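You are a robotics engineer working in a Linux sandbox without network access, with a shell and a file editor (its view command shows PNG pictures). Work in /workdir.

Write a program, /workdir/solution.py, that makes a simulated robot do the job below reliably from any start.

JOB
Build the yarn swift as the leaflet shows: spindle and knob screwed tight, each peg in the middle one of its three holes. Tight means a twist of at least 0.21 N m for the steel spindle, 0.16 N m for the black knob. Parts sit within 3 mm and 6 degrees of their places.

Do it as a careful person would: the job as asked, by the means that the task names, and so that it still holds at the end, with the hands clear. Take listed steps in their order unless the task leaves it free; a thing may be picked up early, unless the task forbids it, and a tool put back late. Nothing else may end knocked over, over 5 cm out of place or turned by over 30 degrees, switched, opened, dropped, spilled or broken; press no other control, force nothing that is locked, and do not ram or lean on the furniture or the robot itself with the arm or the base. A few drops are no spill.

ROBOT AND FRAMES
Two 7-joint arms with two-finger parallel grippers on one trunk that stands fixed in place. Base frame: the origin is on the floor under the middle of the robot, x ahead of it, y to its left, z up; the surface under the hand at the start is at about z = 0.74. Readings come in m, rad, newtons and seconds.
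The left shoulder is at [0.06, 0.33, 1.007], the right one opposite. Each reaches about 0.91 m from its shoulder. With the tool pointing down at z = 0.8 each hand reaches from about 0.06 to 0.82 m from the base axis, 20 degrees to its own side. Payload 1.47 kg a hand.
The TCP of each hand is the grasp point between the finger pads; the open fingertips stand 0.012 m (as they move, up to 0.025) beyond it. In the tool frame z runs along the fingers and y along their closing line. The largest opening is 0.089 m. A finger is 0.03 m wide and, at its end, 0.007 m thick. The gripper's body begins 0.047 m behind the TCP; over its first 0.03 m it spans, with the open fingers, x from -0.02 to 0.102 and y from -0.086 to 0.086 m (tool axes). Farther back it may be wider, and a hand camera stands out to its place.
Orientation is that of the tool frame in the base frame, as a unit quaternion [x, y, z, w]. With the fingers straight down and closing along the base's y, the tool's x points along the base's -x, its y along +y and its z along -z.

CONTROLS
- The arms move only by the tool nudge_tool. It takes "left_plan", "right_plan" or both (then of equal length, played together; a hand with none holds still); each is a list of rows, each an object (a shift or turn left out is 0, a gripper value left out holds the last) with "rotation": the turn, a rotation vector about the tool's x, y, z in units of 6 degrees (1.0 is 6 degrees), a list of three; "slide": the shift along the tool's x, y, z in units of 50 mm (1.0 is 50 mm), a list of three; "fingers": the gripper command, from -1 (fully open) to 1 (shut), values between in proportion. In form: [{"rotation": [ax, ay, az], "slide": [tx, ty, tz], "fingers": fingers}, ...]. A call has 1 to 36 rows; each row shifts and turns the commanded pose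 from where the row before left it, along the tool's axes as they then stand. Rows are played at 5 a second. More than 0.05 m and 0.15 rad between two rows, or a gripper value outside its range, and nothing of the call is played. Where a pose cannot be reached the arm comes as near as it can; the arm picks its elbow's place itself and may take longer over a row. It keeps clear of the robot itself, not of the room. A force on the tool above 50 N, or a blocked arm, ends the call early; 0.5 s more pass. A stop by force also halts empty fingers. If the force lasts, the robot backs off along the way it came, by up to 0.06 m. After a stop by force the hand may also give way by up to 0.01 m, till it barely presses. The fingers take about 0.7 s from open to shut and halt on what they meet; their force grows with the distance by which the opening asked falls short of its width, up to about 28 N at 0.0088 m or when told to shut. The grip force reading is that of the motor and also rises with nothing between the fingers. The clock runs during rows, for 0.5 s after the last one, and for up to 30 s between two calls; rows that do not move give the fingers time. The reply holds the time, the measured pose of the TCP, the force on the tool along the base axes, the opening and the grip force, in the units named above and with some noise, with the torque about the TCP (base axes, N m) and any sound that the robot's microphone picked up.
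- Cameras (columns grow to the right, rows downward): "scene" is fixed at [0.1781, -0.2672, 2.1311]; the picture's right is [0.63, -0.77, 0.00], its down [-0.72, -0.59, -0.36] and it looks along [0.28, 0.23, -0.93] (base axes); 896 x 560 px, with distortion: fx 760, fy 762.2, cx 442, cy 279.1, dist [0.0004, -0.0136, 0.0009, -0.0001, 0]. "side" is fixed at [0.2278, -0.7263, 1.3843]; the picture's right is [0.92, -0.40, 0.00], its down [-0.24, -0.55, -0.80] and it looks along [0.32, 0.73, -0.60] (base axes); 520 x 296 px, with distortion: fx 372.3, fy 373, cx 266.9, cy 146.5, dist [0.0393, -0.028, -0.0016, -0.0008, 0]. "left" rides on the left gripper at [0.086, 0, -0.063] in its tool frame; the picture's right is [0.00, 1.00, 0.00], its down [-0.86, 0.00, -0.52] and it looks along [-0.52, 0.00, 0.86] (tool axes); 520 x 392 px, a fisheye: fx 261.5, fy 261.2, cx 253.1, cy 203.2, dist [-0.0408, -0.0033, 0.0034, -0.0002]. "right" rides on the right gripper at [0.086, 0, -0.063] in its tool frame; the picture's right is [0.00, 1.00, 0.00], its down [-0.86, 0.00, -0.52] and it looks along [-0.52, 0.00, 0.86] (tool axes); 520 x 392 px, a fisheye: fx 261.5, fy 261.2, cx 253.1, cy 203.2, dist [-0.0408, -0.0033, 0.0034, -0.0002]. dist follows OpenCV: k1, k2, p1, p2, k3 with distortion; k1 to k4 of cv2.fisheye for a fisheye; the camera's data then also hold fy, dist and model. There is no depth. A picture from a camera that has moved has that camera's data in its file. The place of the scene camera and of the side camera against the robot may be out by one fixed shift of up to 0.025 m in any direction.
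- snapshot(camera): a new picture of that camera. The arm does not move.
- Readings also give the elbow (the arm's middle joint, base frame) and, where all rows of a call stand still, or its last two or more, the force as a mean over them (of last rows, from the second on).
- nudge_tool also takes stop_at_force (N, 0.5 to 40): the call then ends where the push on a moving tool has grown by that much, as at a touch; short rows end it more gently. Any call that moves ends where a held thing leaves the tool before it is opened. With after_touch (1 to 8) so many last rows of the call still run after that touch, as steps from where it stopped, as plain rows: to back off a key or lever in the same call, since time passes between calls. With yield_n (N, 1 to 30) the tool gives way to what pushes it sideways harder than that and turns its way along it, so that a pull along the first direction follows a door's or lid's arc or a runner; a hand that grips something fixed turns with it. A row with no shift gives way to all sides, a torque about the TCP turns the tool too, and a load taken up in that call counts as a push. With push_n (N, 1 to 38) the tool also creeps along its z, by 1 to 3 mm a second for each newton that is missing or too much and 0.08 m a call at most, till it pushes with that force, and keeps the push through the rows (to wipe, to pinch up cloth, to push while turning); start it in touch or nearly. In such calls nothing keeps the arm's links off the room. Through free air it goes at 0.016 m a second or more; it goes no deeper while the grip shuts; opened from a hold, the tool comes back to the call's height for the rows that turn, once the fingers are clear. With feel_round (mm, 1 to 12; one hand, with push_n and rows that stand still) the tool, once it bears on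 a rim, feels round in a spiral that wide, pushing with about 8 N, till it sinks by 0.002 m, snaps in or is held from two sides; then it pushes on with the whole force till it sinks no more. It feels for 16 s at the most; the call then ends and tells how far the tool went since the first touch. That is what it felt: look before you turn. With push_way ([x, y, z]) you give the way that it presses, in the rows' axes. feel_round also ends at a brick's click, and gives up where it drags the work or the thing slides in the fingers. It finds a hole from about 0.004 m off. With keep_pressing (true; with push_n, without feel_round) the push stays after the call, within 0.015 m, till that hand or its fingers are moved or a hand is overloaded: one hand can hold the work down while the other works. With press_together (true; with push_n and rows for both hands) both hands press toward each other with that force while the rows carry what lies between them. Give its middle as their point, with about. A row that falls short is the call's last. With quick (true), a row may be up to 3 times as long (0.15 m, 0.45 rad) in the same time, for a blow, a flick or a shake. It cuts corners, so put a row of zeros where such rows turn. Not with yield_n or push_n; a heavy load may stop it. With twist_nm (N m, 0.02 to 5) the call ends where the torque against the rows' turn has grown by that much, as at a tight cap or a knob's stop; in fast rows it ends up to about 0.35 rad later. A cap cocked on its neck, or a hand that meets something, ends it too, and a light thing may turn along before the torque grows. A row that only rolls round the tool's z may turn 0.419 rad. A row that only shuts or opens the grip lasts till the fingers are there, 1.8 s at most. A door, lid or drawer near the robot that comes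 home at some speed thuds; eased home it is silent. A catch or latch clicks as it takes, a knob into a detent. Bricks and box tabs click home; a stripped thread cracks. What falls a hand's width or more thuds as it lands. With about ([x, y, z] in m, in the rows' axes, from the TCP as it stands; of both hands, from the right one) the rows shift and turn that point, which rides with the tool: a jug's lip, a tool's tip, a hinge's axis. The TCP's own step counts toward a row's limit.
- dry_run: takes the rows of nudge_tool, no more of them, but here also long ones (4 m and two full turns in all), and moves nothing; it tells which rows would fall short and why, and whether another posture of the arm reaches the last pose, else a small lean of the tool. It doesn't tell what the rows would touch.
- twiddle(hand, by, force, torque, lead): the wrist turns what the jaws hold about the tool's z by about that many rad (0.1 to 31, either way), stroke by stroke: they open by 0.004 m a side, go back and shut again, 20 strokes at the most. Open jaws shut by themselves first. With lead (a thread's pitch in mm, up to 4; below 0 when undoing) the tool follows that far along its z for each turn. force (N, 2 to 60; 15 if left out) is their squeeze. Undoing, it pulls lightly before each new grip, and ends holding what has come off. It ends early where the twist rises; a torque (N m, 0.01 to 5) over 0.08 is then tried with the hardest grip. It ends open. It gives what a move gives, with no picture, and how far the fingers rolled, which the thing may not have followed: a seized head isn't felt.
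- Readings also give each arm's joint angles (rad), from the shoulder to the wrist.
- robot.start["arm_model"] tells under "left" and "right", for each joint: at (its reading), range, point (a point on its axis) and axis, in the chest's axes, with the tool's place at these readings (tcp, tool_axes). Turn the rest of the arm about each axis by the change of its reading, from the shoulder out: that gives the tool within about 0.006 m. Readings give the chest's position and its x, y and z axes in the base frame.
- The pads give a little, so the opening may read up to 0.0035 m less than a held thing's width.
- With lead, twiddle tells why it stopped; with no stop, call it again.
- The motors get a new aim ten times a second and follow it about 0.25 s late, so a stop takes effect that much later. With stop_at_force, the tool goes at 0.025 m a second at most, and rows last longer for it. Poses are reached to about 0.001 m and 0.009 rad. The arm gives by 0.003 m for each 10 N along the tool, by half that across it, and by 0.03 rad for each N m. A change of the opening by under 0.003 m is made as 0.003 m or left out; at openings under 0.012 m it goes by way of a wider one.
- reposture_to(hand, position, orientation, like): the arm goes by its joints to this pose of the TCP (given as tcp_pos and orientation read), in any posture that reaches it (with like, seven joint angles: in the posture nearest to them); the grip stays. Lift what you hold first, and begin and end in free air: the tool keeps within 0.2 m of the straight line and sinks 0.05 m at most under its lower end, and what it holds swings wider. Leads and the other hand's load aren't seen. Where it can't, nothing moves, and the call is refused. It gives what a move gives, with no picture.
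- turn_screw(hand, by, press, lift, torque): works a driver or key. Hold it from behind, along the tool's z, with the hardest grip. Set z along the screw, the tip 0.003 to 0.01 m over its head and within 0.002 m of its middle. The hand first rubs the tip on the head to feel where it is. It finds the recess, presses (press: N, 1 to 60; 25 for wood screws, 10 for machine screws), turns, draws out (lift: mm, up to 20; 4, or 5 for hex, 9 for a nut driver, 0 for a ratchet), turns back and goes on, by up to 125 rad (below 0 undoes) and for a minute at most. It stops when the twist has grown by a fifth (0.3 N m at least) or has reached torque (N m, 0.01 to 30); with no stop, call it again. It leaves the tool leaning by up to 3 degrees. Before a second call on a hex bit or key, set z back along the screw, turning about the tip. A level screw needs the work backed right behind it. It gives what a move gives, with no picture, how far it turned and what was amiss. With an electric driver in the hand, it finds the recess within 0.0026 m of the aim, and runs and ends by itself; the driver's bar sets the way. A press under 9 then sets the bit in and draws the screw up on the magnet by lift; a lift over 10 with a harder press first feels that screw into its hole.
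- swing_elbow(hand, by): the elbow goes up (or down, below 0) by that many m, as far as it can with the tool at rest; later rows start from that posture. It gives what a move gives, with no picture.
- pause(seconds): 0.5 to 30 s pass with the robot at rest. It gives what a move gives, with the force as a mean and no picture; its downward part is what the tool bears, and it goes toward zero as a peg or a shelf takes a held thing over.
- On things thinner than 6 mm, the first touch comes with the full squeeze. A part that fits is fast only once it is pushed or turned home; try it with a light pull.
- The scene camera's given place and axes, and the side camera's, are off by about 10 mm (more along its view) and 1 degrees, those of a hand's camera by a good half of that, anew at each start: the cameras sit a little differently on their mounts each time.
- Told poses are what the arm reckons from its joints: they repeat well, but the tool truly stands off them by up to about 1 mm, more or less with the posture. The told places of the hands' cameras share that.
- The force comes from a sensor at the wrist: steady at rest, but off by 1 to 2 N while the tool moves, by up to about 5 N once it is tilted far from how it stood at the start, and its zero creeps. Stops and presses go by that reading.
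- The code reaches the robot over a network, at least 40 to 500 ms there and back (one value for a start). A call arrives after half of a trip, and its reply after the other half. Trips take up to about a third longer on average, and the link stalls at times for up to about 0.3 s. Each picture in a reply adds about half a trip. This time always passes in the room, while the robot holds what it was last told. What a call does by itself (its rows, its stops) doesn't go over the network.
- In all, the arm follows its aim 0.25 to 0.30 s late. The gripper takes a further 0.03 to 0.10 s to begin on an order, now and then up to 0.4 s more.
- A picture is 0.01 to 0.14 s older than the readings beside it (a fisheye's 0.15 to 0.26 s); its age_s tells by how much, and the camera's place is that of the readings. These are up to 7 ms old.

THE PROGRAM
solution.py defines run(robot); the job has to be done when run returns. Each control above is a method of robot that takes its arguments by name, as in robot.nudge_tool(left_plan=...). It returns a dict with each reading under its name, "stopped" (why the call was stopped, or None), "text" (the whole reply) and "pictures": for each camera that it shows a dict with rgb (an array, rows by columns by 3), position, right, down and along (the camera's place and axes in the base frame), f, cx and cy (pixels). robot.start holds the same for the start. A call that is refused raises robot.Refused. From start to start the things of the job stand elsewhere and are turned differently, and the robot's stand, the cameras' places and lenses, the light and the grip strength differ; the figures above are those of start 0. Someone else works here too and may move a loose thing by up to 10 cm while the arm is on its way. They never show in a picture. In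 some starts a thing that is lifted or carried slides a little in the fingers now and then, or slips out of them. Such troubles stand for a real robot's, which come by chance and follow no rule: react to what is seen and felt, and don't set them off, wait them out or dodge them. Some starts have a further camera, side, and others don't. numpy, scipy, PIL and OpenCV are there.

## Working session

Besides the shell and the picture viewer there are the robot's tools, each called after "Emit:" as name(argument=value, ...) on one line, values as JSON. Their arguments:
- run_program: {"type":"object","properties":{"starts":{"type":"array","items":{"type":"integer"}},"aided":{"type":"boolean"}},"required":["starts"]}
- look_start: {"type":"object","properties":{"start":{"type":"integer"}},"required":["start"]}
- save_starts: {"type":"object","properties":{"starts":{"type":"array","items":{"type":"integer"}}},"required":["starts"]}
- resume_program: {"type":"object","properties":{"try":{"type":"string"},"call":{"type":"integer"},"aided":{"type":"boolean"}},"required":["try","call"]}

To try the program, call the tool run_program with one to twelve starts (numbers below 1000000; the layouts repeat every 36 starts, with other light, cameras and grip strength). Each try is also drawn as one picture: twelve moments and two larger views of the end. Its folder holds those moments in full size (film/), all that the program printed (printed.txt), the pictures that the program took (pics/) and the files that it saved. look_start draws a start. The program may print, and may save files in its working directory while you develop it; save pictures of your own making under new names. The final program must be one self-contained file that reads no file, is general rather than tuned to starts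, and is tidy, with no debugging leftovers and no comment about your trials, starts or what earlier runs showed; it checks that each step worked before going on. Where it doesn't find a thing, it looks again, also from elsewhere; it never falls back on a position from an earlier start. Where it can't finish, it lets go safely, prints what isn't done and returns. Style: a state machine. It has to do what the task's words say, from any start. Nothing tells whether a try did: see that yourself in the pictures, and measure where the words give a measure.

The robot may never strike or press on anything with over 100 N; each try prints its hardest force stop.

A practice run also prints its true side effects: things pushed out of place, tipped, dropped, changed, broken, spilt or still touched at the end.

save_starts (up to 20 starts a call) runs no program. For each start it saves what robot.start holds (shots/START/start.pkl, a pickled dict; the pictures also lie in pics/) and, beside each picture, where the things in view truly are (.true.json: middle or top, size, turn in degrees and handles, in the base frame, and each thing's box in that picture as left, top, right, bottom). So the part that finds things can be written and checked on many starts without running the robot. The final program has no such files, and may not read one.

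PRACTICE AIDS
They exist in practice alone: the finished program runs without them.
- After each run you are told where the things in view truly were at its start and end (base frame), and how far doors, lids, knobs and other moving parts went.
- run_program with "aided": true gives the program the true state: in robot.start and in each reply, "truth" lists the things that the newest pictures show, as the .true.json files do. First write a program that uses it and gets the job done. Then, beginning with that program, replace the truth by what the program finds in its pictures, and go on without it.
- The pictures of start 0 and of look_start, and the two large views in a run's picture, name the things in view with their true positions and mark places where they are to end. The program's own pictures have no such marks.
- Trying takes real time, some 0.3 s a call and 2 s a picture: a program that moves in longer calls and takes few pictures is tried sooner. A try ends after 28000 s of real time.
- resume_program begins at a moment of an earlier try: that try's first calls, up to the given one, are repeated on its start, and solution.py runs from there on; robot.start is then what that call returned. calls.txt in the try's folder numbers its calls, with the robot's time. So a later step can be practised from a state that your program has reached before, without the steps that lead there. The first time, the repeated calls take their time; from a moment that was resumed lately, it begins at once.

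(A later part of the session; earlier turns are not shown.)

Emit:
run_program(starts=[18,19,20,23,24,26,27,28,29,30,32,35], aided=true)

```text
start 18: the program ran to its end; ended at 1199 s after 490 calls; force stops 0; side effects: none; picture: runs/031_start18/film.png
truly, at the start (base frame, m): beech foot middle [0.64, 0.14, 0.753], turned -167.0 degrees; walnut foot middle [0.443, -0.093, 0.753], turned -113.0 degrees; beech arm middle [0.429, 0.207, 0.749], turned 111.0 degrees; walnut arm middle [0.545, -0.12, 0.749], turned -90.0 degrees; wooden spacer middle [0.739, -0.04, 0.753], turned -155.0 degrees; brass bearing ring middle [0.812, -0.189, 0.744], turned -71.0 degrees; brass bearing ring middle [0.692, -0.299, 0.744], turned 65.0 degrees; wooden peg middle [0.613, 0.353, 0.798], turned 108.0 degrees; wooden peg middle [0.628, 0.305, 0.798], turned 108.0 degrees; wooden peg middle [0.66, 0.368, 0.798], turned 108.0 degrees; wooden peg middle [0.675, 0.32, 0.798], turned 108.0 degrees; steel spindle middle [0.807, 0.287, 0.751], turned 147.0 degrees; black knob middle [0.619, -0.29, 0.75], turned 115.0 degrees; peg block middle [0.668, 0.344, 0.753], turned -72.0 degrees
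truly, at the end (base frame, m): beech foot middle [0.558, -0.065, 0.753], turned 26.0 degrees; walnut foot middle [0.557, -0.065, 0.753], turned 117.0 degrees; beech arm middle [0.557, -0.065, 0.825], turned 73.0 degrees; walnut arm middle [0.557, -0.065, 0.825], turned -19.0 degrees; wooden spacer middle [0.558, -0.065, 0.795], turned -164.0 degrees; brass bearing ring middle [0.558, -0.064, 0.838], turned -74.0 degrees; brass bearing ring middle [0.558, -0.065, 0.812], turned 41.0 degrees; wooden peg middle [0.661, -0.1, 0.866], turned -64.0 degrees; wooden peg middle [0.453, -0.03, 0.866], turned 146.0 degrees; wooden peg middle [0.59, 0.04, 0.866], turned 27.0 degrees; wooden peg middle [0.525, -0.17, 0.866], turned -122.0 degrees; steel spindle middle [0.558, -0.065, 0.799], turned 9.0 degrees; black knob middle [0.558, -0.065, 0.853], turned -170.0 degrees; peg block middle [0.668, 0.344, 0.753], turned -72.0 degrees; starched round mat middle [0.675, 0.67, 0.788], turned -79.0 degrees
spindle: the spindle is not where it was
spindle: tightened with 0.29 N m
knob: tightened with 0.29 N m
The swift is built.
calls 490 real 2362

start 19: the program ran to its end; ended at 1071 s after 465 calls; force stops 0; side effects: none; picture: runs/031_start19/film.png
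truly, at the start (base frame, m): beech foot middle [0.618, 0.118, 0.753], turned -79.0 degrees; walnut foot middle [0.642, -0.093, 0.753], turned -176.0 degrees; beech arm middle [0.424, 0.295, 0.749], turned -63.0 degrees; walnut arm middle [0.485, -0.13, 0.749], turned -87.0 degrees; wooden spacer middle [0.542, 0.084, 0.753], turned 147.0 degrees; brass bearing ring middle [0.426, -0.108, 0.744], turned 10.0 degrees; brass bearing ring middle [0.796, -0.302, 0.744], turned -175.0 degrees; wooden peg middle [0.581, 0.336, 0.798], turned 101.0 degrees; wooden peg middle [0.59, 0.287, 0.798], turned 101.0 degrees; wooden peg middle [0.63, 0.345, 0.798], turned 101.0 degrees; wooden peg middle [0.64, 0.296, 0.798], turned 101.0 degrees; steel spindle middle [0.804, 0.33, 0.751], turned 43.0 degrees; black knob middle [0.594, -0.202, 0.75], turned -28.0 degrees; starched round mat middle [0.625, 0.67, 0.788], turned -79.0 degrees; drying stand middle [0.625, 0.67, 0.763], turned 90.0 degrees
truly, at the end (base frame, m): beech foot middle [0.526, 0.013, 0.753], turned 171.0 degrees; walnut foot middle [0.525, 0.013, 0.753], turned 81.0 degrees; beech arm middle [0.526, 0.013, 0.825], turned -142.0 degrees; walnut arm middle [0.526, 0.014, 0.825], turned 127.0 degrees; wooden spacer middle [0.526, 0.013, 0.795], turned 10.0 degrees; brass bearing ring middle [0.526, 0.013, 0.812], turned -81.0 degrees; brass bearing ring middle [0.526, 0.013, 0.838], turned 177.0 degrees; wooden peg middle [0.593, -0.075, 0.866], turned -83.0 degrees; wooden peg middle [0.46, 0.101, 0.866], turned 127.0 degrees; wooden peg middle [0.612, 0.082, 0.866], turned 9.0 degrees; wooden peg middle [0.439, -0.055, 0.866], turned -127.0 degrees; steel spindle middle [0.526, 0.013, 0.799], turned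 -29.0 degrees; black knob middle [0.526, 0.013, 0.853], turned -119.0 degrees; peg block middle [0.635, 0.32, 0.753], turned -79.0 degrees; starched round mat middle [0.625, 0.67, 0.788], turned -79.0 degrees
spindle: tightened with 0.29 N m
knob: tightened with 0.29 N m
The swift is built.
calls 465 real 2159

start 20: the program ran to its end; ended at 1235 s after 482 calls; force stops 0; side effects: none; picture: runs/031_start20/film.png
truly, at the start (base frame, m): beech foot middle [0.679, 0.06, 0.753], turned -177.0 degrees; walnut foot middle [0.605, -0.148, 0.753], turned -71.0 degrees; beech arm middle [0.495, 0.23, 0.749], turned -90.0 degrees; walnut arm middle [0.397, 0.036, 0.749], turned 88.0 degrees; wooden spacer middle [0.747, -0.285, 0.753], turned -126.0 degrees; brass bearing ring middle [0.571, 0.117, 0.744], turned -72.0 degrees; brass bearing ring middle [0.714, -0.025, 0.744], turned 143.0 degrees; wooden peg middle [0.573, 0.269, 0.798], turned 104.0 degrees; wooden peg middle [0.585, 0.22, 0.798], turned 104.0 degrees; wooden peg middle [0.622, 0.281, 0.798], turned 104.0 degrees; wooden peg middle [0.634, 0.232, 0.798], turned 104.0 degrees; steel spindle middle [0.709, 0.212, 0.751], turned -110.0 degrees; black knob middle [0.88, -0.256, 0.75], turned -50.0 degrees; peg block middle [0.628, 0.257, 0.753], turned -76.0 degrees
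truly, at the end (base frame, m): beech foot middle [0.484, -0.084, 0.753], turned 28.0 degrees; walnut foot middle [0.484, -0.084, 0.753], turned -61.0 degrees; beech arm middle [0.484, -0.084, 0.825], turned -105.0 degrees; walnut arm middle [0.484, -0.084, 0.825], turned 164.0 degrees; wooden spacer middle [0.484, -0.084, 0.795], turned -155.0 degrees; brass bearing ring middle [0.484, -0.084, 0.812], turned -147.0 degrees; brass bearing ring middle [0.484, -0.084, 0.838], turned 81.0 degrees; wooden peg middle [0.589, -0.115, 0.866], turned -62.0 degrees; wooden peg middle [0.378, -0.053, 0.866], turned 149.0 degrees; wooden peg middle [0.512, 0.022, 0.866], turned 30.0 degrees; wooden peg middle [0.455, -0.19, 0.866], turned -120.0 degrees; steel spindle middle [0.484, -0.084, 0.799], turned -73.0 degrees; black knob middle [0.484, -0.084, 0.853], turned -35.0 degrees; starched round mat middle [0.625, 0.62, 0.788], turned -79.0 degrees; drying stand middle [0.625, 0.62, 0.763], turned 90.0 degrees; peg block middle [0.627, 0.257, 0.753], turned -76.0 degrees
spindle: tightened with 0.29 N m
knob: tightened with 0.24 N m
The swift is built.
calls 482 real 2444

start 23: the program ran to its end; ended at 1450 s after 518 calls; force stops 0; side effects: none; picture: runs/031_start23/film.png
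truly, at the start (base frame, m): beech foot middle [0.465, -0.096, 0.753], turned 87.0 degrees; walnut foot middle [0.68, -0.158, 0.753], turned 4.0 degrees; beech arm middle [0.382, 0.161, 0.749], turned -50.0 degrees; walnut arm middle [0.54, -0.231, 0.749], turned -92.0 degrees; wooden spacer middle [0.409, -0.269, 0.753], turned -5.0 degrees; brass bearing ring middle [0.723, -0.006, 0.744], turned -34.0 degrees; brass bearing ring middle [0.633, -0.406, 0.744], turned -91.0 degrees; wooden peg middle [0.661, 0.264, 0.798], turned 88.0 degrees; wooden peg middle [0.659, 0.214, 0.798], turned 88.0 degrees; wooden peg middle [0.71, 0.262, 0.798], turned 88.0 degrees; wooden peg middle [0.709, 0.212, 0.798], turned 88.0 degrees; steel spindle middle [0.803, 0.149, 0.751], turned -94.0 degrees; black knob middle [0.711, -0.22, 0.75], turned -108.0 degrees
truly, at the end (base frame, m): beech foot middle [0.523, -0.112, 0.753], turned 30.0 degrees; walnut foot middle [0.522, -0.112, 0.753], turned -59.0 degrees; beech arm middle [0.522, -0.112, 0.825], turned -103.0 degrees; walnut arm middle [0.522, -0.112, 0.825], turned 165.0 degrees; wooden spacer middle [0.523, -0.112, 0.795], turned -28.0 degrees; brass bearing ring middle [0.523, -0.112, 0.812], turned -72.0 degrees; brass bearing ring middle [0.523, -0.111, 0.838], turned 10.0 degrees; wooden peg middle [0.628, -0.14, 0.866], turned -75.0 degrees; wooden peg middle [0.416, -0.084, 0.866], turned 151.0 degrees; wooden peg middle [0.548, -0.005, 0.866], turned 16.0 degrees; wooden peg middle [0.497, -0.218, 0.866], turned -103.0 degrees; steel spindle middle [0.523, -0.112, 0.799], turned -116.0 degrees; black knob middle [0.523, -0.112, 0.853], turned -54.0 degrees; starched round mat middle [0.675, 0.57, 0.788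], turned -79.0 degrees; drying stand middle [0.675, 0.57, 0.763], turned 90.0 degrees
beech foot: stopped in row 5 (right hand): the held thing left the tool; the commanded pose is now the measured one
spindle: tightened with 0.24 N m
knob: tightened with 0.29 N m
The swift is built.
calls 518 real 2859

start 24: the program ran to its end; ended at 1105 s after 469 calls; force stops 0; side effects: none; picture: runs/031_start24/film.png
truly, at the start (base frame, m): beech foot middle [0.577, 0.109, 0.753], turned -107.0 degrees; walnut foot middle [0.575, -0.141, 0.753], turned 154.0 degrees; beech arm middle [0.45, 0.253, 0.749], turned -91.0 degrees; walnut arm middle [0.344, -0.032, 0.749], turned -85.0 degrees; wooden spacer middle [0.722, -0.112, 0.753], turned 76.0 degrees; brass bearing ring middle [0.696, 0.041, 0.744], turned 147.0 degrees; brass bearing ring middle [0.7, -0.339, 0.744], turned -61.0 degrees; wooden peg middle [0.589, 0.31, 0.798], turned 86.0 degrees; wooden peg middle [0.586, 0.261, 0.798], turned 86.0 degrees; wooden peg middle [0.639, 0.307, 0.798], turned 86.0 degrees; wooden peg middle [0.636, 0.257, 0.798], turned 86.0 degrees; steel spindle middle [0.79, 0.324, 0.751], turned 48.0 degrees; black knob middle [0.62, -0.3, 0.75], turned 178.0 degrees; peg block middle [0.637, 0.282, 0.753], turned -94.0 degrees
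truly, at the end (base frame, m): beech foot middle [0.537, -0.028, 0.753], turned 96.0 degrees; walnut foot middle [0.537, -0.028, 0.753], turned 6.0 degrees; beech arm middle [0.537, -0.028, 0.825], turned -39.0 degrees; walnut arm middle [0.537, -0.028, 0.825], turned -128.0 degrees; wooden spacer middle [0.537, -0.029, 0.795], turned 27.0 degrees; brass bearing ring middle [0.537, -0.028, 0.812], turned 122.0 degrees; brass bearing ring middle [0.537, -0.028, 0.838], turned -49.0 degrees; wooden peg middle [0.622, -0.097, 0.866], turned -99.0 degrees; wooden peg middle [0.451, 0.042, 0.866], turned 125.0 degrees; wooden peg middle [0.605, 0.058, 0.866], turned -8.0 degrees; wooden peg middle [0.468, -0.114, 0.866], turned -127.0 degrees; steel spindle middle [0.537, -0.028, 0.799], turned 3.0 degrees; black knob middle [0.537, -0.028, 0.853], turned -55.0 degrees; starched round mat middle [0.625, 0.62, 0.788], turned -79.0 degrees; drying stand middle [0.625, 0.62, 0.763], turned 90.0 degrees; peg block middle [0.638, 0.284, 0.753], turned -94.0 degrees
spindle: tightened with 0.29 N m
knob: tightened with 0.29 N m
The swift is built.
calls 469 real 2228

start 26: the program ran to its end; ended at 1202 s after 488 calls; force stops 0; side effects: none; picture: runs/031_start26/film.png
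truly, at the start (base frame, m): beech foot middle [0.657, 0.05, 0.753], turned -95.0 degrees; walnut foot middle [0.548, 0.097, 0.753], turned -95.0 degrees; beech arm middle [0.454, 0.184, 0.749], turned 100.0 degrees; walnut arm middle [0.412, -0.071, 0.749], turned 177.0 degrees; wooden spacer middle [0.623, -0.098, 0.753], turned 159.0 degrees; brass bearing ring middle [0.719, -0.092, 0.744], turned 142.0 degrees; brass bearing ring middle [0.643, -0.271, 0.744], turned 85.0 degrees; wooden peg middle [0.572, 0.314, 0.798], turned 97.0 degrees; wooden peg middle [0.578, 0.265, 0.798], turned 97.0 degrees; wooden peg middle [0.622, 0.32, 0.798], turned 97.0 degrees; wooden peg middle [0.627, 0.27, 0.798], turned 97.0 degrees; steel spindle middle [0.759, 0.295, 0.751], turned -29.0 degrees; black knob middle [0.592, -0.179, 0.75], turned 4.0 degrees; peg block middle [0.625, 0.295, 0.753], turned -83.0 degrees
truly, at the end (base frame, m): beech foot middle [0.479, -0.114, 0.753], turned -54.0 degrees; walnut foot middle [0.479, -0.114, 0.753], turned -144.0 degrees; beech arm middle [0.479, -0.113, 0.825], turned 173.0 degrees; walnut arm middle [0.479, -0.113, 0.825], turned -98.0 degrees; wooden spacer middle [0.479, -0.114, 0.795], turned -173.0 degrees; brass bearing ring middle [0.48, -0.114, 0.838], turned 90.0 degrees; brass bearing ring middle [0.48, -0.114, 0.812], turned 31.0 degrees; wooden peg middle [0.464, -0.221, 0.866], turned -144.0 degrees; wooden peg middle [0.495, -0.004, 0.866], turned 68.0 degrees; wooden peg middle [0.589, -0.126, 0.866], turned -67.0 degrees; wooden peg middle [0.371, -0.1, 0.866], turned 173.0 degrees; steel spindle middle [0.479, -0.114, 0.799], turned -62.0 degrees; black knob middle [0.479, -0.114, 0.853], turned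 129.0 degrees; starched round mat middle [0.625, 0.62, 0.788], turned -79.0 degrees; peg block middle [0.625, 0.295, 0.753], turned -84.0 degrees
spindle: tightened with 0.26 N m
knob: tightened with 0.29 N m
The swift is built.
calls 488 real 2479

start 27: the program ran to its end; ended at 1183 s after 492 calls; force stops 0; side effects: none; picture: runs/031_start27/film.png
truly, at the start (base frame, m): beech foot middle [0.66, -0.084, 0.753], turned 0.0 degrees; walnut foot middle [0.652, -0.298, 0.753], turned 167.0 degrees; beech arm middle [0.558, 0.067, 0.749], turned -4.0 degrees; walnut arm middle [0.508, -0.166, 0.749], turned -92.0 degrees; wooden spacer middle [0.327, -0.022, 0.753], turned 136.0 degrees; brass bearing ring middle [0.381, -0.231, 0.744], turned -132.0 degrees; brass bearing ring middle [0.664, -0.191, 0.744], turned 137.0 degrees; wooden peg middle [0.508, 0.234, 0.798], turned 114.0 degrees; wooden peg middle [0.528, 0.188, 0.798], turned 114.0 degrees; wooden peg middle [0.554, 0.254, 0.798], turned 114.0 degrees; wooden peg middle [0.574, 0.209, 0.798], turned 114.0 degrees; steel spindle middle [0.709, 0.22, 0.751], turned -38.0 degrees; black knob middle [0.56, -0.423, 0.75], turned -78.0 degrees; peg block middle [0.564, 0.231, 0.753], turned -66.0 degrees
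truly, at the end (base frame, m): beech foot middle [0.543, -0.094, 0.753], turned 47.0 degrees; walnut foot middle [0.543, -0.094, 0.753], turned 138.0 degrees; beech arm middle [0.543, -0.094, 0.825], turned -86.0 degrees; walnut arm middle [0.543, -0.094, 0.825], turned -178.0 degrees; wooden spacer middle [0.543, -0.094, 0.795], turned 31.0 degrees; brass bearing ring middle [0.543, -0.094, 0.838], turned -113.0 degrees; brass bearing ring middle [0.544, -0.094, 0.812], turned 151.0 degrees; wooden peg middle [0.653, -0.089, 0.866], turned -28.0 degrees; wooden peg middle [0.433, -0.099, 0.866], turned 167.0 degrees; wooden peg middle [0.535, 0.016, 0.866], turned 64.0 degrees; wooden peg middle [0.551, -0.204, 0.866], turned -100.0 degrees; steel spindle middle [0.543, -0.094, 0.799], turned -26.0 degrees; black knob middle [0.543, -0.094, 0.853], turned 50.0 degrees; starched round mat middle [0.625, 0.57, 0.788], turned -79.0 degrees; drying stand middle [0.625, 0.57, 0.763], turned 90.0 degrees; peg block middle [0.564, 0.232, 0.753], turned -67.0 degrees
spindle: tightened with 0.29 N m
knob: tightened with 0.29 N m
The swift is built.
calls 492 real 2367

start 28: the program ran to its end; ended at 837 s after 310 calls; force stops 0; side effects: sw knob on the floor; picture: runs/031_start28/film.png
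truly, at the start (base frame, m): beech foot middle [0.685, 0.12, 0.753], turned -86.0 degrees; walnut foot middle [0.8, -0.228, 0.753], turned -167.0 degrees; beech arm middle [0.391, 0.241, 0.749], turned -89.0 degrees; walnut arm middle [0.609, -0.037, 0.749], turned 7.0 degrees; wooden spacer middle [0.611, -0.179, 0.753], turned -146.0 degrees; brass bearing ring middle [0.423, -0.173, 0.744], turned -76.0 degrees; brass bearing ring middle [0.734, -0.109, 0.744], turned 108.0 degrees; wooden peg middle [0.607, 0.326, 0.798], turned 106.0 degrees; wooden peg middle [0.621, 0.278, 0.798], turned 106.0 degrees; wooden peg middle [0.655, 0.339, 0.798], turned 106.0 degrees; wooden peg middle [0.669, 0.291, 0.798], turned 106.0 degrees; steel spindle middle [0.788, 0.315, 0.751], turned 44.0 degrees; black knob middle [0.719, -0.313, 0.75], turned 4.0 degrees; starched round mat middle [0.675, 0.67, 0.788], turned -79.0 degrees; drying stand middle [0.675, 0.67, 0.763], turned 90.0 degrees
truly, at the end (base frame, m): beech foot middle [0.519, -0.016, 0.753], turned -145.0 degrees; walnut foot middle [0.519, -0.016, 0.753], turned 126.0 degrees; beech arm middle [0.518, -0.016, 0.825], turned -101.0 degrees; walnut arm middle [0.519, -0.015, 0.825], turned -11.0 degrees; wooden spacer middle [0.519, -0.016, 0.795], turned -112.0 degrees; brass bearing ring middle [0.519, -0.015, 0.812], turned -117.0 degrees; brass bearing ring middle [0.518, -0.016, 0.838], turned 129.0 degrees; wooden peg middle [0.607, 0.326, 0.798], turned 106.0 degrees; wooden peg middle [0.621, 0.278, 0.798], turned 106.0 degrees; wooden peg middle [0.655, 0.339, 0.798], turned 106.0 degrees; wooden peg middle [0.669, 0.291, 0.798], turned 106.0 degrees; steel spindle middle [0.519, -0.016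, 0.799], turned 36.0 degrees; black knob middle [-2.537, 0.189, 0.014], turned -104.0 degrees; peg block middle [0.662, 0.315, 0.753], turned -74.0 degrees; starched round mat middle [0.675, 0.67, 0.788], turned -79.0 degrees
spindle: tightened with 0.29 N m
knob: the fingers did not close on the part
knob: the knob is not at its place
Not found: knob
Not done: knob not fitted; peg 1 not fitted; peg 2 not fitted; peg 3 not fitted; peg 4 not fitted
calls 310 real 1201

start 29: the program ran to its end; ended at 483 s after 167 calls; force stops 0; side effects: none; picture: runs/031_start29/film.png
truly, at the start (base frame, m): beech foot middle [0.398, 0.236, 0.753], turned 112.0 degrees; walnut foot middle [0.603, 0.07, 0.753], turned 104.0 degrees; beech arm middle [0.488, 0.334, 0.749], turned -88.0 degrees; walnut arm middle [0.415, -0.076, 0.749], turned 127.0 degrees; wooden spacer middle [0.602, -0.093, 0.753], turned 156.0 degrees; brass bearing ring middle [0.748, -0.191, 0.744], turned -124.0 degrees; brass bearing ring middle [0.603, -0.224, 0.744], turned 59.0 degrees; wooden peg middle [0.563, 0.407, 0.798], turned 100.0 degrees; wooden peg middle [0.572, 0.358, 0.798], turned 100.0 degrees; wooden peg middle [0.613, 0.416, 0.798], turned 100.0 degrees; wooden peg middle [0.622, 0.367, 0.798], turned 100.0 degrees; steel spindle middle [0.79, 0.366, 0.751], turned 81.0 degrees; black knob middle [0.487, -0.254, 0.75], turned -129.0 degrees; peg block middle [0.617, 0.391, 0.753], turned -80.0 degrees
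truly, at the end (base frame, m): beech foot middle [0.398, 0.236, 0.753], turned 112.0 degrees; walnut foot middle [0.603, 0.07, 0.753], turned 104.0 degrees; beech arm middle [0.488, 0.334, 0.749], turned -88.0 degrees; walnut arm middle [0.415, -0.076, 0.749], turned 127.0 degrees; wooden spacer middle [0.602, -0.093, 0.753], turned 156.0 degrees; brass bearing ring middle [0.748, -0.191, 0.744], turned -124.0 degrees; brass bearing ring middle [0.603, -0.224, 0.744], turned 59.0 degrees; wooden peg middle [0.563, 0.407, 0.798], turned 100.0 degrees; wooden peg middle [0.572, 0.358, 0.798], turned 100.0 degrees; wooden peg middle [0.613, 0.416, 0.798], turned 100.0 degrees; wooden peg middle [0.622, 0.367, 0.798], turned 100.0 degrees; steel spindle middle [0.79, 0.366, 0.751], turned 81.0 degrees; black knob middle [0.487, -0.254, 0.75], turned -129.0 degrees; peg block middle [0.617, 0.391, 0.753], turned -80.0 degrees; starched round mat middle [0.625, 0.72, 0.788], turned -79.0 degrees
beech foot: the parts in the way cannot be moved
beech foot: the parts in the way cannot be moved
beech foot: the parts in the way cannot be moved
beech foot: the parts in the way cannot be moved
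beech foot: the parts in the way cannot be moved
beech foot: the parts in the way cannot be moved
beech foot: the parts in the way cannot be moved
beech foot: the parts in the way cannot be moved
beech foot: the parts in the way cannot be moved
beech foot: the parts in the way cannot be moved
beech foot: the parts in the way cannot be moved
beech foot: the parts in the way cannot be moved
beech foot: the parts in the way cannot be moved
Not done: beech foot not fitted; walnut foot not fitted; spindle not fitted; spacer not fitted; lower ring not fitted; beech arm not fitted; walnut arm not fitted; upper ring not fitted; knob not fitted; peg 1 not fitted; peg 2 not fitted; peg 3 not fitted; peg 4 not fitted
calls 167 real 585

start 30: the program ran to its end; ended at 1290 s after 526 calls; force stops 0; side effects: none; picture: runs/031_start30/film.png
truly, at the start (base frame, m): beech foot middle [0.623, 0.02, 0.753], turned -110.0 degrees; walnut foot middle [0.673, -0.263, 0.753], turned 74.0 degrees; beech arm middle [0.387, 0.102, 0.749], turned 39.0 degrees; walnut arm middle [0.495, -0.27, 0.749], turned -90.0 degrees; wooden spacer middle [0.589, -0.256, 0.753], turned -126.0 degrees; brass bearing ring middle [0.386, -0.316, 0.744], turned -140.0 degrees; brass bearing ring middle [0.411, -0.101, 0.744], turned 37.0 degrees; wooden peg middle [0.592, 0.217, 0.798], turned 92.0 degrees; wooden peg middle [0.594, 0.167, 0.798], turned 92.0 degrees; wooden peg middle [0.642, 0.219, 0.798], turned 92.0 degrees; wooden peg middle [0.644, 0.169, 0.798], turned 92.0 degrees; steel spindle middle [0.741, 0.178, 0.751], turned -44.0 degrees; black knob middle [0.753, -0.223, 0.75], turned 78.0 degrees; starched round mat middle [0.625, 0.52, 0.788],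 turned -79.0 degrees; drying stand middle [0.625, 0.52, 0.763], turned 90.0 degrees
truly, at the end (base frame, m): beech foot middle [0.545, -0.09, 0.753], turned -167.0 degrees; walnut foot middle [0.545, -0.09, 0.753], turned -76.0 degrees; beech arm middle [0.545, -0.09, 0.825], turned 60.0 degrees; walnut arm middle [0.545, -0.09, 0.825], turned 148.0 degrees; wooden spacer middle [0.546, -0.09, 0.795], turned -160.0 degrees; brass bearing ring middle [0.546, -0.09, 0.838], turned -119.0 degrees; brass bearing ring middle [0.546, -0.09, 0.812], turned -23.0 degrees; wooden peg middle [0.639, -0.148, 0.866], turned -77.0 degrees; wooden peg middle [0.452, -0.033, 0.866], turned 118.0 degrees; wooden peg middle [0.6, 0.003, 0.866], turned 14.0 degrees; wooden peg middle [0.49, -0.185, 0.866], turned -120.0 degrees; steel spindle middle [0.545, -0.09, 0.799], turned -103.0 degrees; black knob middle [0.545, -0.09, 0.853], turned 35.0 degrees; starched round mat middle [0.625, 0.52, 0.788], turned -79.0 degrees; drying stand middle [0.625, 0.52, 0.763], turned 90.0 degrees
beech foot: stopped in row 4 (right hand): the held thing left the tool; the commanded pose is now the measured one
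spindle: tightened with 0.25 N m
spacer: the spacer is not where it was
beech arm: stopped in row 4 (right hand): the held thing left the tool; the commanded pose is now the measured one
knob: tightened with 0.29 N m
The swift is built.
calls 526 real 2563

start 32: the program ran to its end; ended at 1055 s after 456 calls; force stops 0; side effects: none; picture: runs/031_start32/film.png
truly, at the start (base frame, m): beech foot middle [0.733, -0.028, 0.753], turned 76.0 degrees; walnut foot middle [0.6, 0.037, 0.753], turned 59.0 degrees; beech arm middle [0.369, 0.09, 0.749], turned -80.0 degrees; walnut arm middle [0.495, -0.22, 0.749], turned -90.0 degrees; wooden spacer middle [0.715, -0.233, 0.753], turned 122.0 degrees; brass bearing ring middle [0.406, -0.232, 0.744], turned 15.0 degrees; brass bearing ring middle [0.696, -0.311, 0.744], turned 80.0 degrees; wooden peg middle [0.59, 0.24, 0.798], turned 84.0 degrees; wooden peg middle [0.585, 0.19, 0.798], turned 84.0 degrees; wooden peg middle [0.64, 0.234, 0.798], turned 84.0 degrees; wooden peg middle [0.635, 0.185, 0.798], turned 84.0 degrees; steel spindle middle [0.756, 0.183, 0.751], turned 34.0 degrees; black knob middle [0.635, -0.357, 0.75], turned 33.0 degrees; peg block middle [0.637, 0.21, 0.753], turned -96.0 degrees
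truly, at the end (base frame, m): beech foot middle [0.544, -0.13, 0.753], turned -56.0 degrees; walnut foot middle [0.544, -0.13, 0.753], turned 35.0 degrees; beech arm middle [0.544, -0.13, 0.825], turned 168.0 degrees; walnut arm middle [0.544, -0.13, 0.825], turned -102.0 degrees; wooden spacer middle [0.544, -0.13, 0.795], turned 15.0 degrees; brass bearing ring middle [0.544, -0.13, 0.812], turned -95.0 degrees; brass bearing ring middle [0.544, -0.13, 0.838], turned 100.0 degrees; wooden peg middle [0.652, -0.152, 0.866], turned -73.0 degrees; wooden peg middle [0.436, -0.107, 0.866], turned 139.0 degrees; wooden peg middle [0.567, -0.022, 0.866], turned 18.0 degrees; wooden peg middle [0.521, -0.237, 0.866], turned -102.0 degrees; steel spindle middle [0.544, -0.13, 0.799], turned -2.0 degrees; black knob middle [0.544, -0.13, 0.853], turned 136.0 degrees; starched round mat middle [0.625, 0.57, 0.788], turned -79.0 degrees; drying stand middle [0.625, 0.57, 0.763], turned 90.0 degrees; peg block middle [0.637, 0.21, 0.753], turned -96.0 degrees
spindle: tightened with 0.29 N m
knob: tightened with 0.26 N m
The swift is built.
calls 456 real 2169

start 35: the program ran to its end; ended at 529 s after 182 calls; force stops 0; side effects: none; picture: runs/031_start35/film.png
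truly, at the start (base frame, m): beech foot middle [0.665, 0.094, 0.753], turned -95.0 degrees; walnut foot middle [0.737, -0.013, 0.753], turned -96.0 degrees; beech arm middle [0.334, 0.186, 0.749], turned -58.0 degrees; walnut arm middle [0.519, -0.126, 0.749], turned -4.0 degrees; wooden spacer middle [0.737, -0.256, 0.753], turned -19.0 degrees; brass bearing ring middle [0.747, 0.166, 0.744], turned 4.0 degrees; brass bearing ring middle [0.592, -0.062, 0.744], turned -70.0 degrees; wooden peg middle [0.573, 0.337, 0.798], turned 115.0 degrees; wooden peg middle [0.594, 0.291, 0.798], turned 115.0 degrees; wooden peg middle [0.619, 0.358, 0.798], turned 115.0 degrees; wooden peg middle [0.64, 0.312, 0.798], turned 115.0 degrees; steel spindle middle [0.831, 0.29, 0.751], turned -118.0 degrees; black knob middle [0.676, -0.263, 0.75], turned -142.0 degrees; peg block middle [0.629, 0.335, 0.753], turned -65.0 degrees
truly, at the end (base frame, m): beech foot middle [0.448, -0.089, 0.753], turned -110.0 degrees; walnut foot middle [0.448, -0.089, 0.753], turned 160.0 degrees; beech arm middle [0.334, 0.186, 0.749], turned -58.0 degrees; walnut arm middle [0.461, 0.232, 0.749], turned -45.0 degrees; wooden spacer middle [0.737, -0.256, 0.753], turned -19.0 degrees; brass bearing ring middle [0.747, 0.166, 0.744], turned 4.0 degrees; brass bearing ring middle [0.592, -0.062, 0.744], turned -70.0 degrees; wooden peg middle [0.573, 0.337, 0.798], turned 115.0 degrees; wooden peg middle [0.594, 0.291, 0.798], turned 115.0 degrees; wooden peg middle [0.619, 0.358, 0.798], turned 115.0 degrees; wooden peg middle [0.64, 0.312, 0.798], turned 115.0 degrees; steel spindle middle [0.831, 0.29, 0.751], turned -118.0 degrees; black knob middle [0.676, -0.263, 0.75], turned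 -142.0 degrees; peg block middle [0.629, 0.335, 0.753], turned -65.0 degrees; starched round mat middle [0.625, 0.67, 0.788], turned -79.0 degrees
spindle: there is no way to grip the spindle
spindle: there is no way to grip the spindle
spindle: there is no way to grip the spindle
spindle: there is no way to grip the spindle
spindle: there is no way to grip the spindle
spindle: there is no way to grip the spindle
spindle: there is no way to grip the spindle
spindle: there is no way to grip the spindle
spindle: there is no way to grip the spindle
spindle: there is no way to grip the spindle
spindle: there is no way to grip the spindle
spindle: there is no way to grip the spindle
spindle: there is no way to grip the spindle
Not done: spindle not fitted; spacer not fitted; lower ring not fitted; beech arm not fitted; walnut arm not fitted; upper ring not fitted; knob not fitted; peg 1 not fitted; peg 2 not fitted; peg 3 not fitted; peg 4 not fitted
calls 182 real 633
```

```bash
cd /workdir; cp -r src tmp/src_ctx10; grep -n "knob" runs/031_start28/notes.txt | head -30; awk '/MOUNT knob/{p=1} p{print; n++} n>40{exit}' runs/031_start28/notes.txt
```

```text
5:   30 find knob [717.3 -312.4 750.0] 0.00 0.89
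82:   125 torque 0.16 -0.14 45.32 foot=126 spin=39 knob=4
84:   129 torque 0.15 -0.14 45.99 foot=126 spin=38 knob=4
86:   133 torque 0.29 -0.14 1.45 foot=127 spin=39 knob=4
88:   137 torque 0.11 -0.14 45.08 foot=126 spin=36 knob=4
90:   141 torque 0.29 -0.14 2.80 foot=126 spin=37 knob=4
168:218 t=538 FETCH knob
170:   220 sight knob [2.7 -0.06 -0.00] 0.90 39
172:224 t=551 MOUNT knob
174:   226   ERR knob [-2.3 1.1 -0.04] tilt 0 0.13
181:231 t=564 SCREW knob
185:233 t=577 RECOVER knob
186:235 t=587 SEARCH knob
188:   242   ERR knob [3055.2 -204.5 846.1] tilt 90 0.00
189:   242 check knob [0.79 0.30 -0.41] 0.06 12 134
190:   242 MISHAP the knob is not at its place
191:242 t=606 RECOVER knob
192:244 t=615 SEARCH knob
194:   251 find knob None None None
195:   251 missing ['knob']
197:   281 find knob None None None
198:   281 missing ['knob']
200:   285 find knob None None None
201:   285 missing ['knob']
203:   290 find knob None None None
204:   290 missing ['knob']
206:   294 find knob None None None
207:   294 missing ['knob']
209:   299 find knob None None None
210:   299 missing ['knob']
224 t=551 MOUNT knob
   226 slid? 0.40 10 23 0.49 13 24
   226   ERR knob [-2.3 1.1 -0.04] tilt 0 0.13
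   226 load 1 [0.20 -0.11 0.04] [0.00 0.13 -0.00] 0.40 10
   226 cross beech arm 0.85 301 326
   226 cross beech foot 0.88 112 123
   226 swift [-0.18 -0.07 0.0] [34.5 125.3 79.1 169.1]
   226 aim spindle [0.11 -0.37 0.00] 0.89 20
   231 gap 2.60 [0.50 -0.40 0.40]
231 t=564 SCREW knob
   232 stroke 4.71 [0.21 0.36 0.47] [1.1 -1.5 2.9] 0.01 False
   233 !! heard: thud, thud, thud, thud
   233 MISHAP the fingers did not close on the part
233 t=577 RECOVER knob
235 t=587 SEARCH knob
   242 missing []
   242   ERR knob [3055.2 -204.5 846.1] tilt 90 0.00
   242 check knob [0.79 0.30 -0.41] 0.06 12 134
   242 MISHAP the knob is not at its place
242 t=606 RECOVER knob
244 t=615 SEARCH knob
   251 rivals [None, None, None, None]
   251 find knob None None None
   251 missing ['knob']
   281 rivals [None, None, None, None]
   281 find knob None None None
   281 missing ['knob']
   285 rivals [None, None, None, None]
   285 find knob None None None
   285 missing ['knob']
   290 rivals [None, None, None, None]
   290 find knob None None None
   290 missing ['knob']
   294 rivals [None, None, None, None]
   294 find knob None None None
   294 missing ['knob']
   299 rivals [None, None, None, None]
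   299 find knob None None None
   299 missing ['knob']
   304 rivals [None, None, None, None]
   304 find knob None None None
```

```bash
cd /workdir; head -30 runs/031_start29/notes.txt; echo ....; head -70 runs/031_start35/notes.txt | cut -c1-200; cat tmp/s.py; cat dev/plansim.py
```

```text
0 t=0 SURVEY beech foot
   30 find spacer [602.2 -93.3 753.0] 0.00 0.98
   30 find ring [603.7 -224.5 744.0] 0.00 0.91
   30 find ring [748.1 -191.3 744.0] 0.00 0.67
   30 find knob [487.9 -253.6 750.0] 0.00 0.99
   30 find spindle [788.8 366.3 751.7] 98.50 0.65
   30 missing ['leaflet']
   58 missing ['leaflet']
   62 missing []
   62 site [0.48 0.01 0.74] 70.00
62 t=131 CLEAR_WAY beech foot
   62 MISHAP the parts in the way cannot be moved
62 t=131 RECOVER beech foot
64 t=145 SEARCH beech foot
   70 missing []
70 t=161 CLEAR_WAY beech foot
   70 MISHAP the parts in the way cannot be moved
70 t=161 RECOVER beech foot
72 t=172 SEARCH beech foot
   78 missing []
78 t=188 CLEAR_WAY beech foot
   78 MISHAP the parts in the way cannot be moved
78 t=188 RECOVER beech foot
81 t=201 SEARCH beech foot
   88 missing []
88 t=220 CLEAR_WAY beech foot
   88 MISHAP the parts in the way cannot be moved
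88 t=220 RECOVER beech foot
90 t=232 SEARCH beech foot
   96 missing []
....
0 t=0 SURVEY beech foot
   30 find spacer [737.1 -255.9 753.0] 0.00 0.92
   30 find ring [592.6 -62.6 744.0] 0.00 0.96
   30 find ring [747.7 166.5 744.0] 0.00 0.96
   30 find knob [676.3 -263.2 750.0] 0.00 0.99
   30 find spindle [829.8 289.2 751.7] 98.50 0.80
   30 missing []
   30 site [0.45 -0.09 0.74] 70.00
30 t=56 CLEAR_WAY beech foot
   30 aside walnut arm left 2.42 [0.46 0.23]
   32 sight walnut arm [-0.00 0.51 0.00] 1.00 186
   34 grip 28.10 27.80 [-0.30 0.20 0.40]
   37 load 1 [-0.16 0.05 -0.06] [-0.01 -0.26 -0.16] 1.00 151
   39 put -0.55
40 t=102 FETCH beech foot
   40 plan left left 2.01 0.00 1.31 68.00
   42 sight beech foot [0.38 0.54 0.00] 1.00 110
   44 grip 38.20 28.10 [-0.20 0.0 0.40]
45 t=114 MOUNT beech foot
   47 load 1 [0.23 0.05 -0.04] [-0.03 -0.22 -0.16] 1.00 76
   49 put 0.10
50 t=125 CHECK beech foot
   51 cross beech foot 1.00 110 110
   51 swift [-0.24 0.89 0.0] [69.9]
   51 check beech foot [-0.02 -0.04 0.15] 1.00 110 110
51 t=125 FETCH walnut foot
   51 plan right right 3.47 0.38 2.01 68.00
   54 sight walnut foot [0.06 -0.52 -0.00] 1.00 108
   56 grip 38.20 28.10 [0.30 -0.50 0.20]
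57 t=146 MOUNT walnut foot
   59 slid? 0.70 53 58 0.71 52 58
   59 load 1 [-0.07 -0.19 0.00] [-0.02 0.35 0.12] 0.70 53
   59 cross beech foot 1.00 78 78
   59 swift [-0.53 -0.61 0.0] [70.0]
   59 aim beech foot [0.01 0.00 -0.00] 1.00 78
   64 gap -0.52 [-0.30 0.40 0.20]
65 t=165 CHECK walnut foot
   66 cross beech foot 0.99 181 183
   66 swift [-0.49 0.50 0.0] [70.0 160.1]
   66 check walnut foot [-0.60 0.25 -1.5] 1.00 91 91
66 t=165 FETCH spindle
   66 MISHAP there is no way to grip the spindle
66 t=165 RECOVER spindle
69 t=174 SEARCH spindle
   77 missing []
77 t=201 FETCH spindle
   77 MISHAP there is no way to grip the spindle
77 t=201 RECOVER spindle
   78 !! left hand out of reach, approached as far as the arm can: row 3 (row 3: the arm is stretched; short by 0.015 m and 0.0 rad)
79 t=208 SEARCH spindle
   87 missing []
87 t=235 FETCH spindle
   87 MISHAP there is no way to grip the spindle
87 t=235 RECOVER spindle
   88 !! left hand out of reach, approached as far as the arm can: row 2 (row 2: the arm is stretched; short by 0.014 m and 0.0 rad)
89 t=242 SEARCH spindle
   95 missing []
95 t=253 FETCH spindle
   95 MISHAP there is no way to grip the spindle
95 t=253 RECOVER spindle
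97 t=262 SEARCH spindle
   105 missing []
105 t=289 FETCH spindle
   105 MISHAP there is no way to grip the spindle
105 t=289 RECOVER spindle
   106 !! left hand out of reach, approached as far as the arm can: row 2 (row 2: the arm is stretched; short by 0.012 m and 0.0 rad)
107 t=296 SEARCH spindle
   113 missing []
113 t=307 FETCH spindle
   113 MISHAP there is no way to grip the spindle
import sys; sys.path.insert(0,'/workdir/dev')
from runlib import *
Run(sys.argv[1]).show(int(sys.argv[2]),int(sys.argv[3]))
"""Kinematic dry run of the planner on the 36 true layouts (no vision, no physics)."""
from lib import *
import built, truth as TR
K14=pickle.load(open('/workdir/tmp/known014.pkl','rb'))
def scene_of(n):
    T=TR.truth(n); sc=Scene(); pegs=[np.array(t['centre']) for t in T if t['name']=='wooden peg']
    key='/workdir/runs/014_start%d'%n
    if key in K14:
        for k,p in K14[key]:
            if k in('block','leaflet'): sc.fixtures[k]=part(k,p)
            elif k!='peg': sc.loose.append(part(k,p))
    else:
        for t in T:
            k=NAMES.get(t['name'],t['name'])
            if k in SHAPES and k not in('peg','block','leaflet') and 'centre' in t:
                c=t['centre']
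                if k=='spindle':
                    p=turn(z=t['yaw']*DEG+np.pi/2)@resting(k,ATTITUDES[k][0]); p=moved(p,[c[0],c[1],TABLE])
                else: p=shift(c[0],c[1],TABLE)@turn(z=t['yaw']*DEG)
                sc.loose.append(part(k,p))
        y=[t['yaw'] for t in T if t['name']=='wooden peg'][0]*DEG; y=wrap(y,np.pi/2); c=np.mean(pegs,0)+0.025*level(y)
        sc.fixtures['block']=part('block',shift(c[0],c[1],TABLE)@turn(z=y))
        sp=[b for b in sc.loose if b.kind=='spindle']
        if sp and overlap(sp[0],sc.fixtures['block'])>0.002: sp[0].pose=turned_about(sp[0].pose,sp[0].middle,np.pi)
        sc.fixtures['leaflet']=part('leaflet',shift(max(0.79,max(b.skin()[:,0].max() for b in sc.loose if abs(b.middle[1])<0.3)+0.02),0,TABLE)@turn(y=LEAFLET_LEAN))
    sc.socketed={part('peg',np.eye(4)):s for s in PEG_SOCKETS}; sc.loose+=sc.socketed; sc.move(sc.fixtures['block'],sc.fixtures['block'].pose)
    pts=np.vstack([b.skin()[:,:2] for b in sc.loose+[sc.fixtures['block']]]); sc.area=np.array([pts.min(0)+[0,0.015],pts.max(0)]); sc.area[1,1]=max(sc.area[1,1],0.45)
    return sc
Swift.locate=lambda *a: True
class Fake:
    Refused=KeyError
    def __init__(s,n): s.start=TR.start(n)
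class Sim(Builder):
    def say(s,x): s.out.append(x)
    def lay_aside(s,body,t):
        s.scene.remove(body); s.scene.loose.append(body.at(t.give.variant)); s.say('ASIDE(%s %.1f g%.1f)'%(body.kind,t.cost,t.take.grip.cost))
    def pick(s,body,st):
        s.scene.remove(body)
        if body.kind=="spindle": s.say("g%d o%d c%.1f"%(GRIPS["spindle"].index(st.grip),st.opening*1000,st.cost))
    def hand_over(s,t): s.say('H%.2f'%t.meeting[2,3])
    def on_mount(s):
        t=s.transfer; s.say('%s:%s%.1f'%(''.join(w[:2] for w in s.step.name.split()),t.give.hand[0],t.cost))
        if s.step.kind=='peg':
            s.parked=set(HANDS); s.hold_arm(OTHER[t.give.hand])
        s.scene.swift.add(s.step); return State.DONE if s.step.name==STOP else State.NEXT_STEP
    def hold_swift(s,*a): pass
    def park(s,h): pass
    def tighten(s,*a): return 1.0
    def steady(s): pass
    def on_recover(s): s.say('FAILED'); return State.DONE
    def turn_about(s,*a,**k): return True
    def release(s,*a): pass
    def sight_swift(s,v): pass
    def on_inspect(s): return State.DONE
def simulate(n,edit=None):
    b=Sim(Fake(n)); b.out=[]; b.parked=set(HANDS); b.rig.look=lambda h:None; b.rig.readings=dict(b.rig.readings,stopped=None)
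    b.scene=scene_of(n); kinds=[x.kind for x in b.scene.loose]
    if len(kinds)<13: return print(n,'incomplete truth')
    b.scene.swift=b.scene.choose_site(); t0=time.time(); DEV['notes'].clear()
    if edit: edit(b)
    b.run(State.NEXT_STEP)
    extra=[' '.join(l.split()[1:]) .replace('tighten plan','T').replace('turn ','').replace(' arm','') for l in DEV['notes'] if 'tighten plan' in l or ' turn ' in l]
    print(n,b.scene.swift.centre[:2].round(2),' '.join(b.out),'|' ,'; '.join(extra) if VERB else '','%.0fs'%(time.time()-t0),flush=True)
VERB=False; import os; STOP=os.environ.get('STOP')
if __name__=='__main__':
    VERB=len(sys.argv)<6
    for n in map(int,sys.argv[1:]): simulate(n)
```

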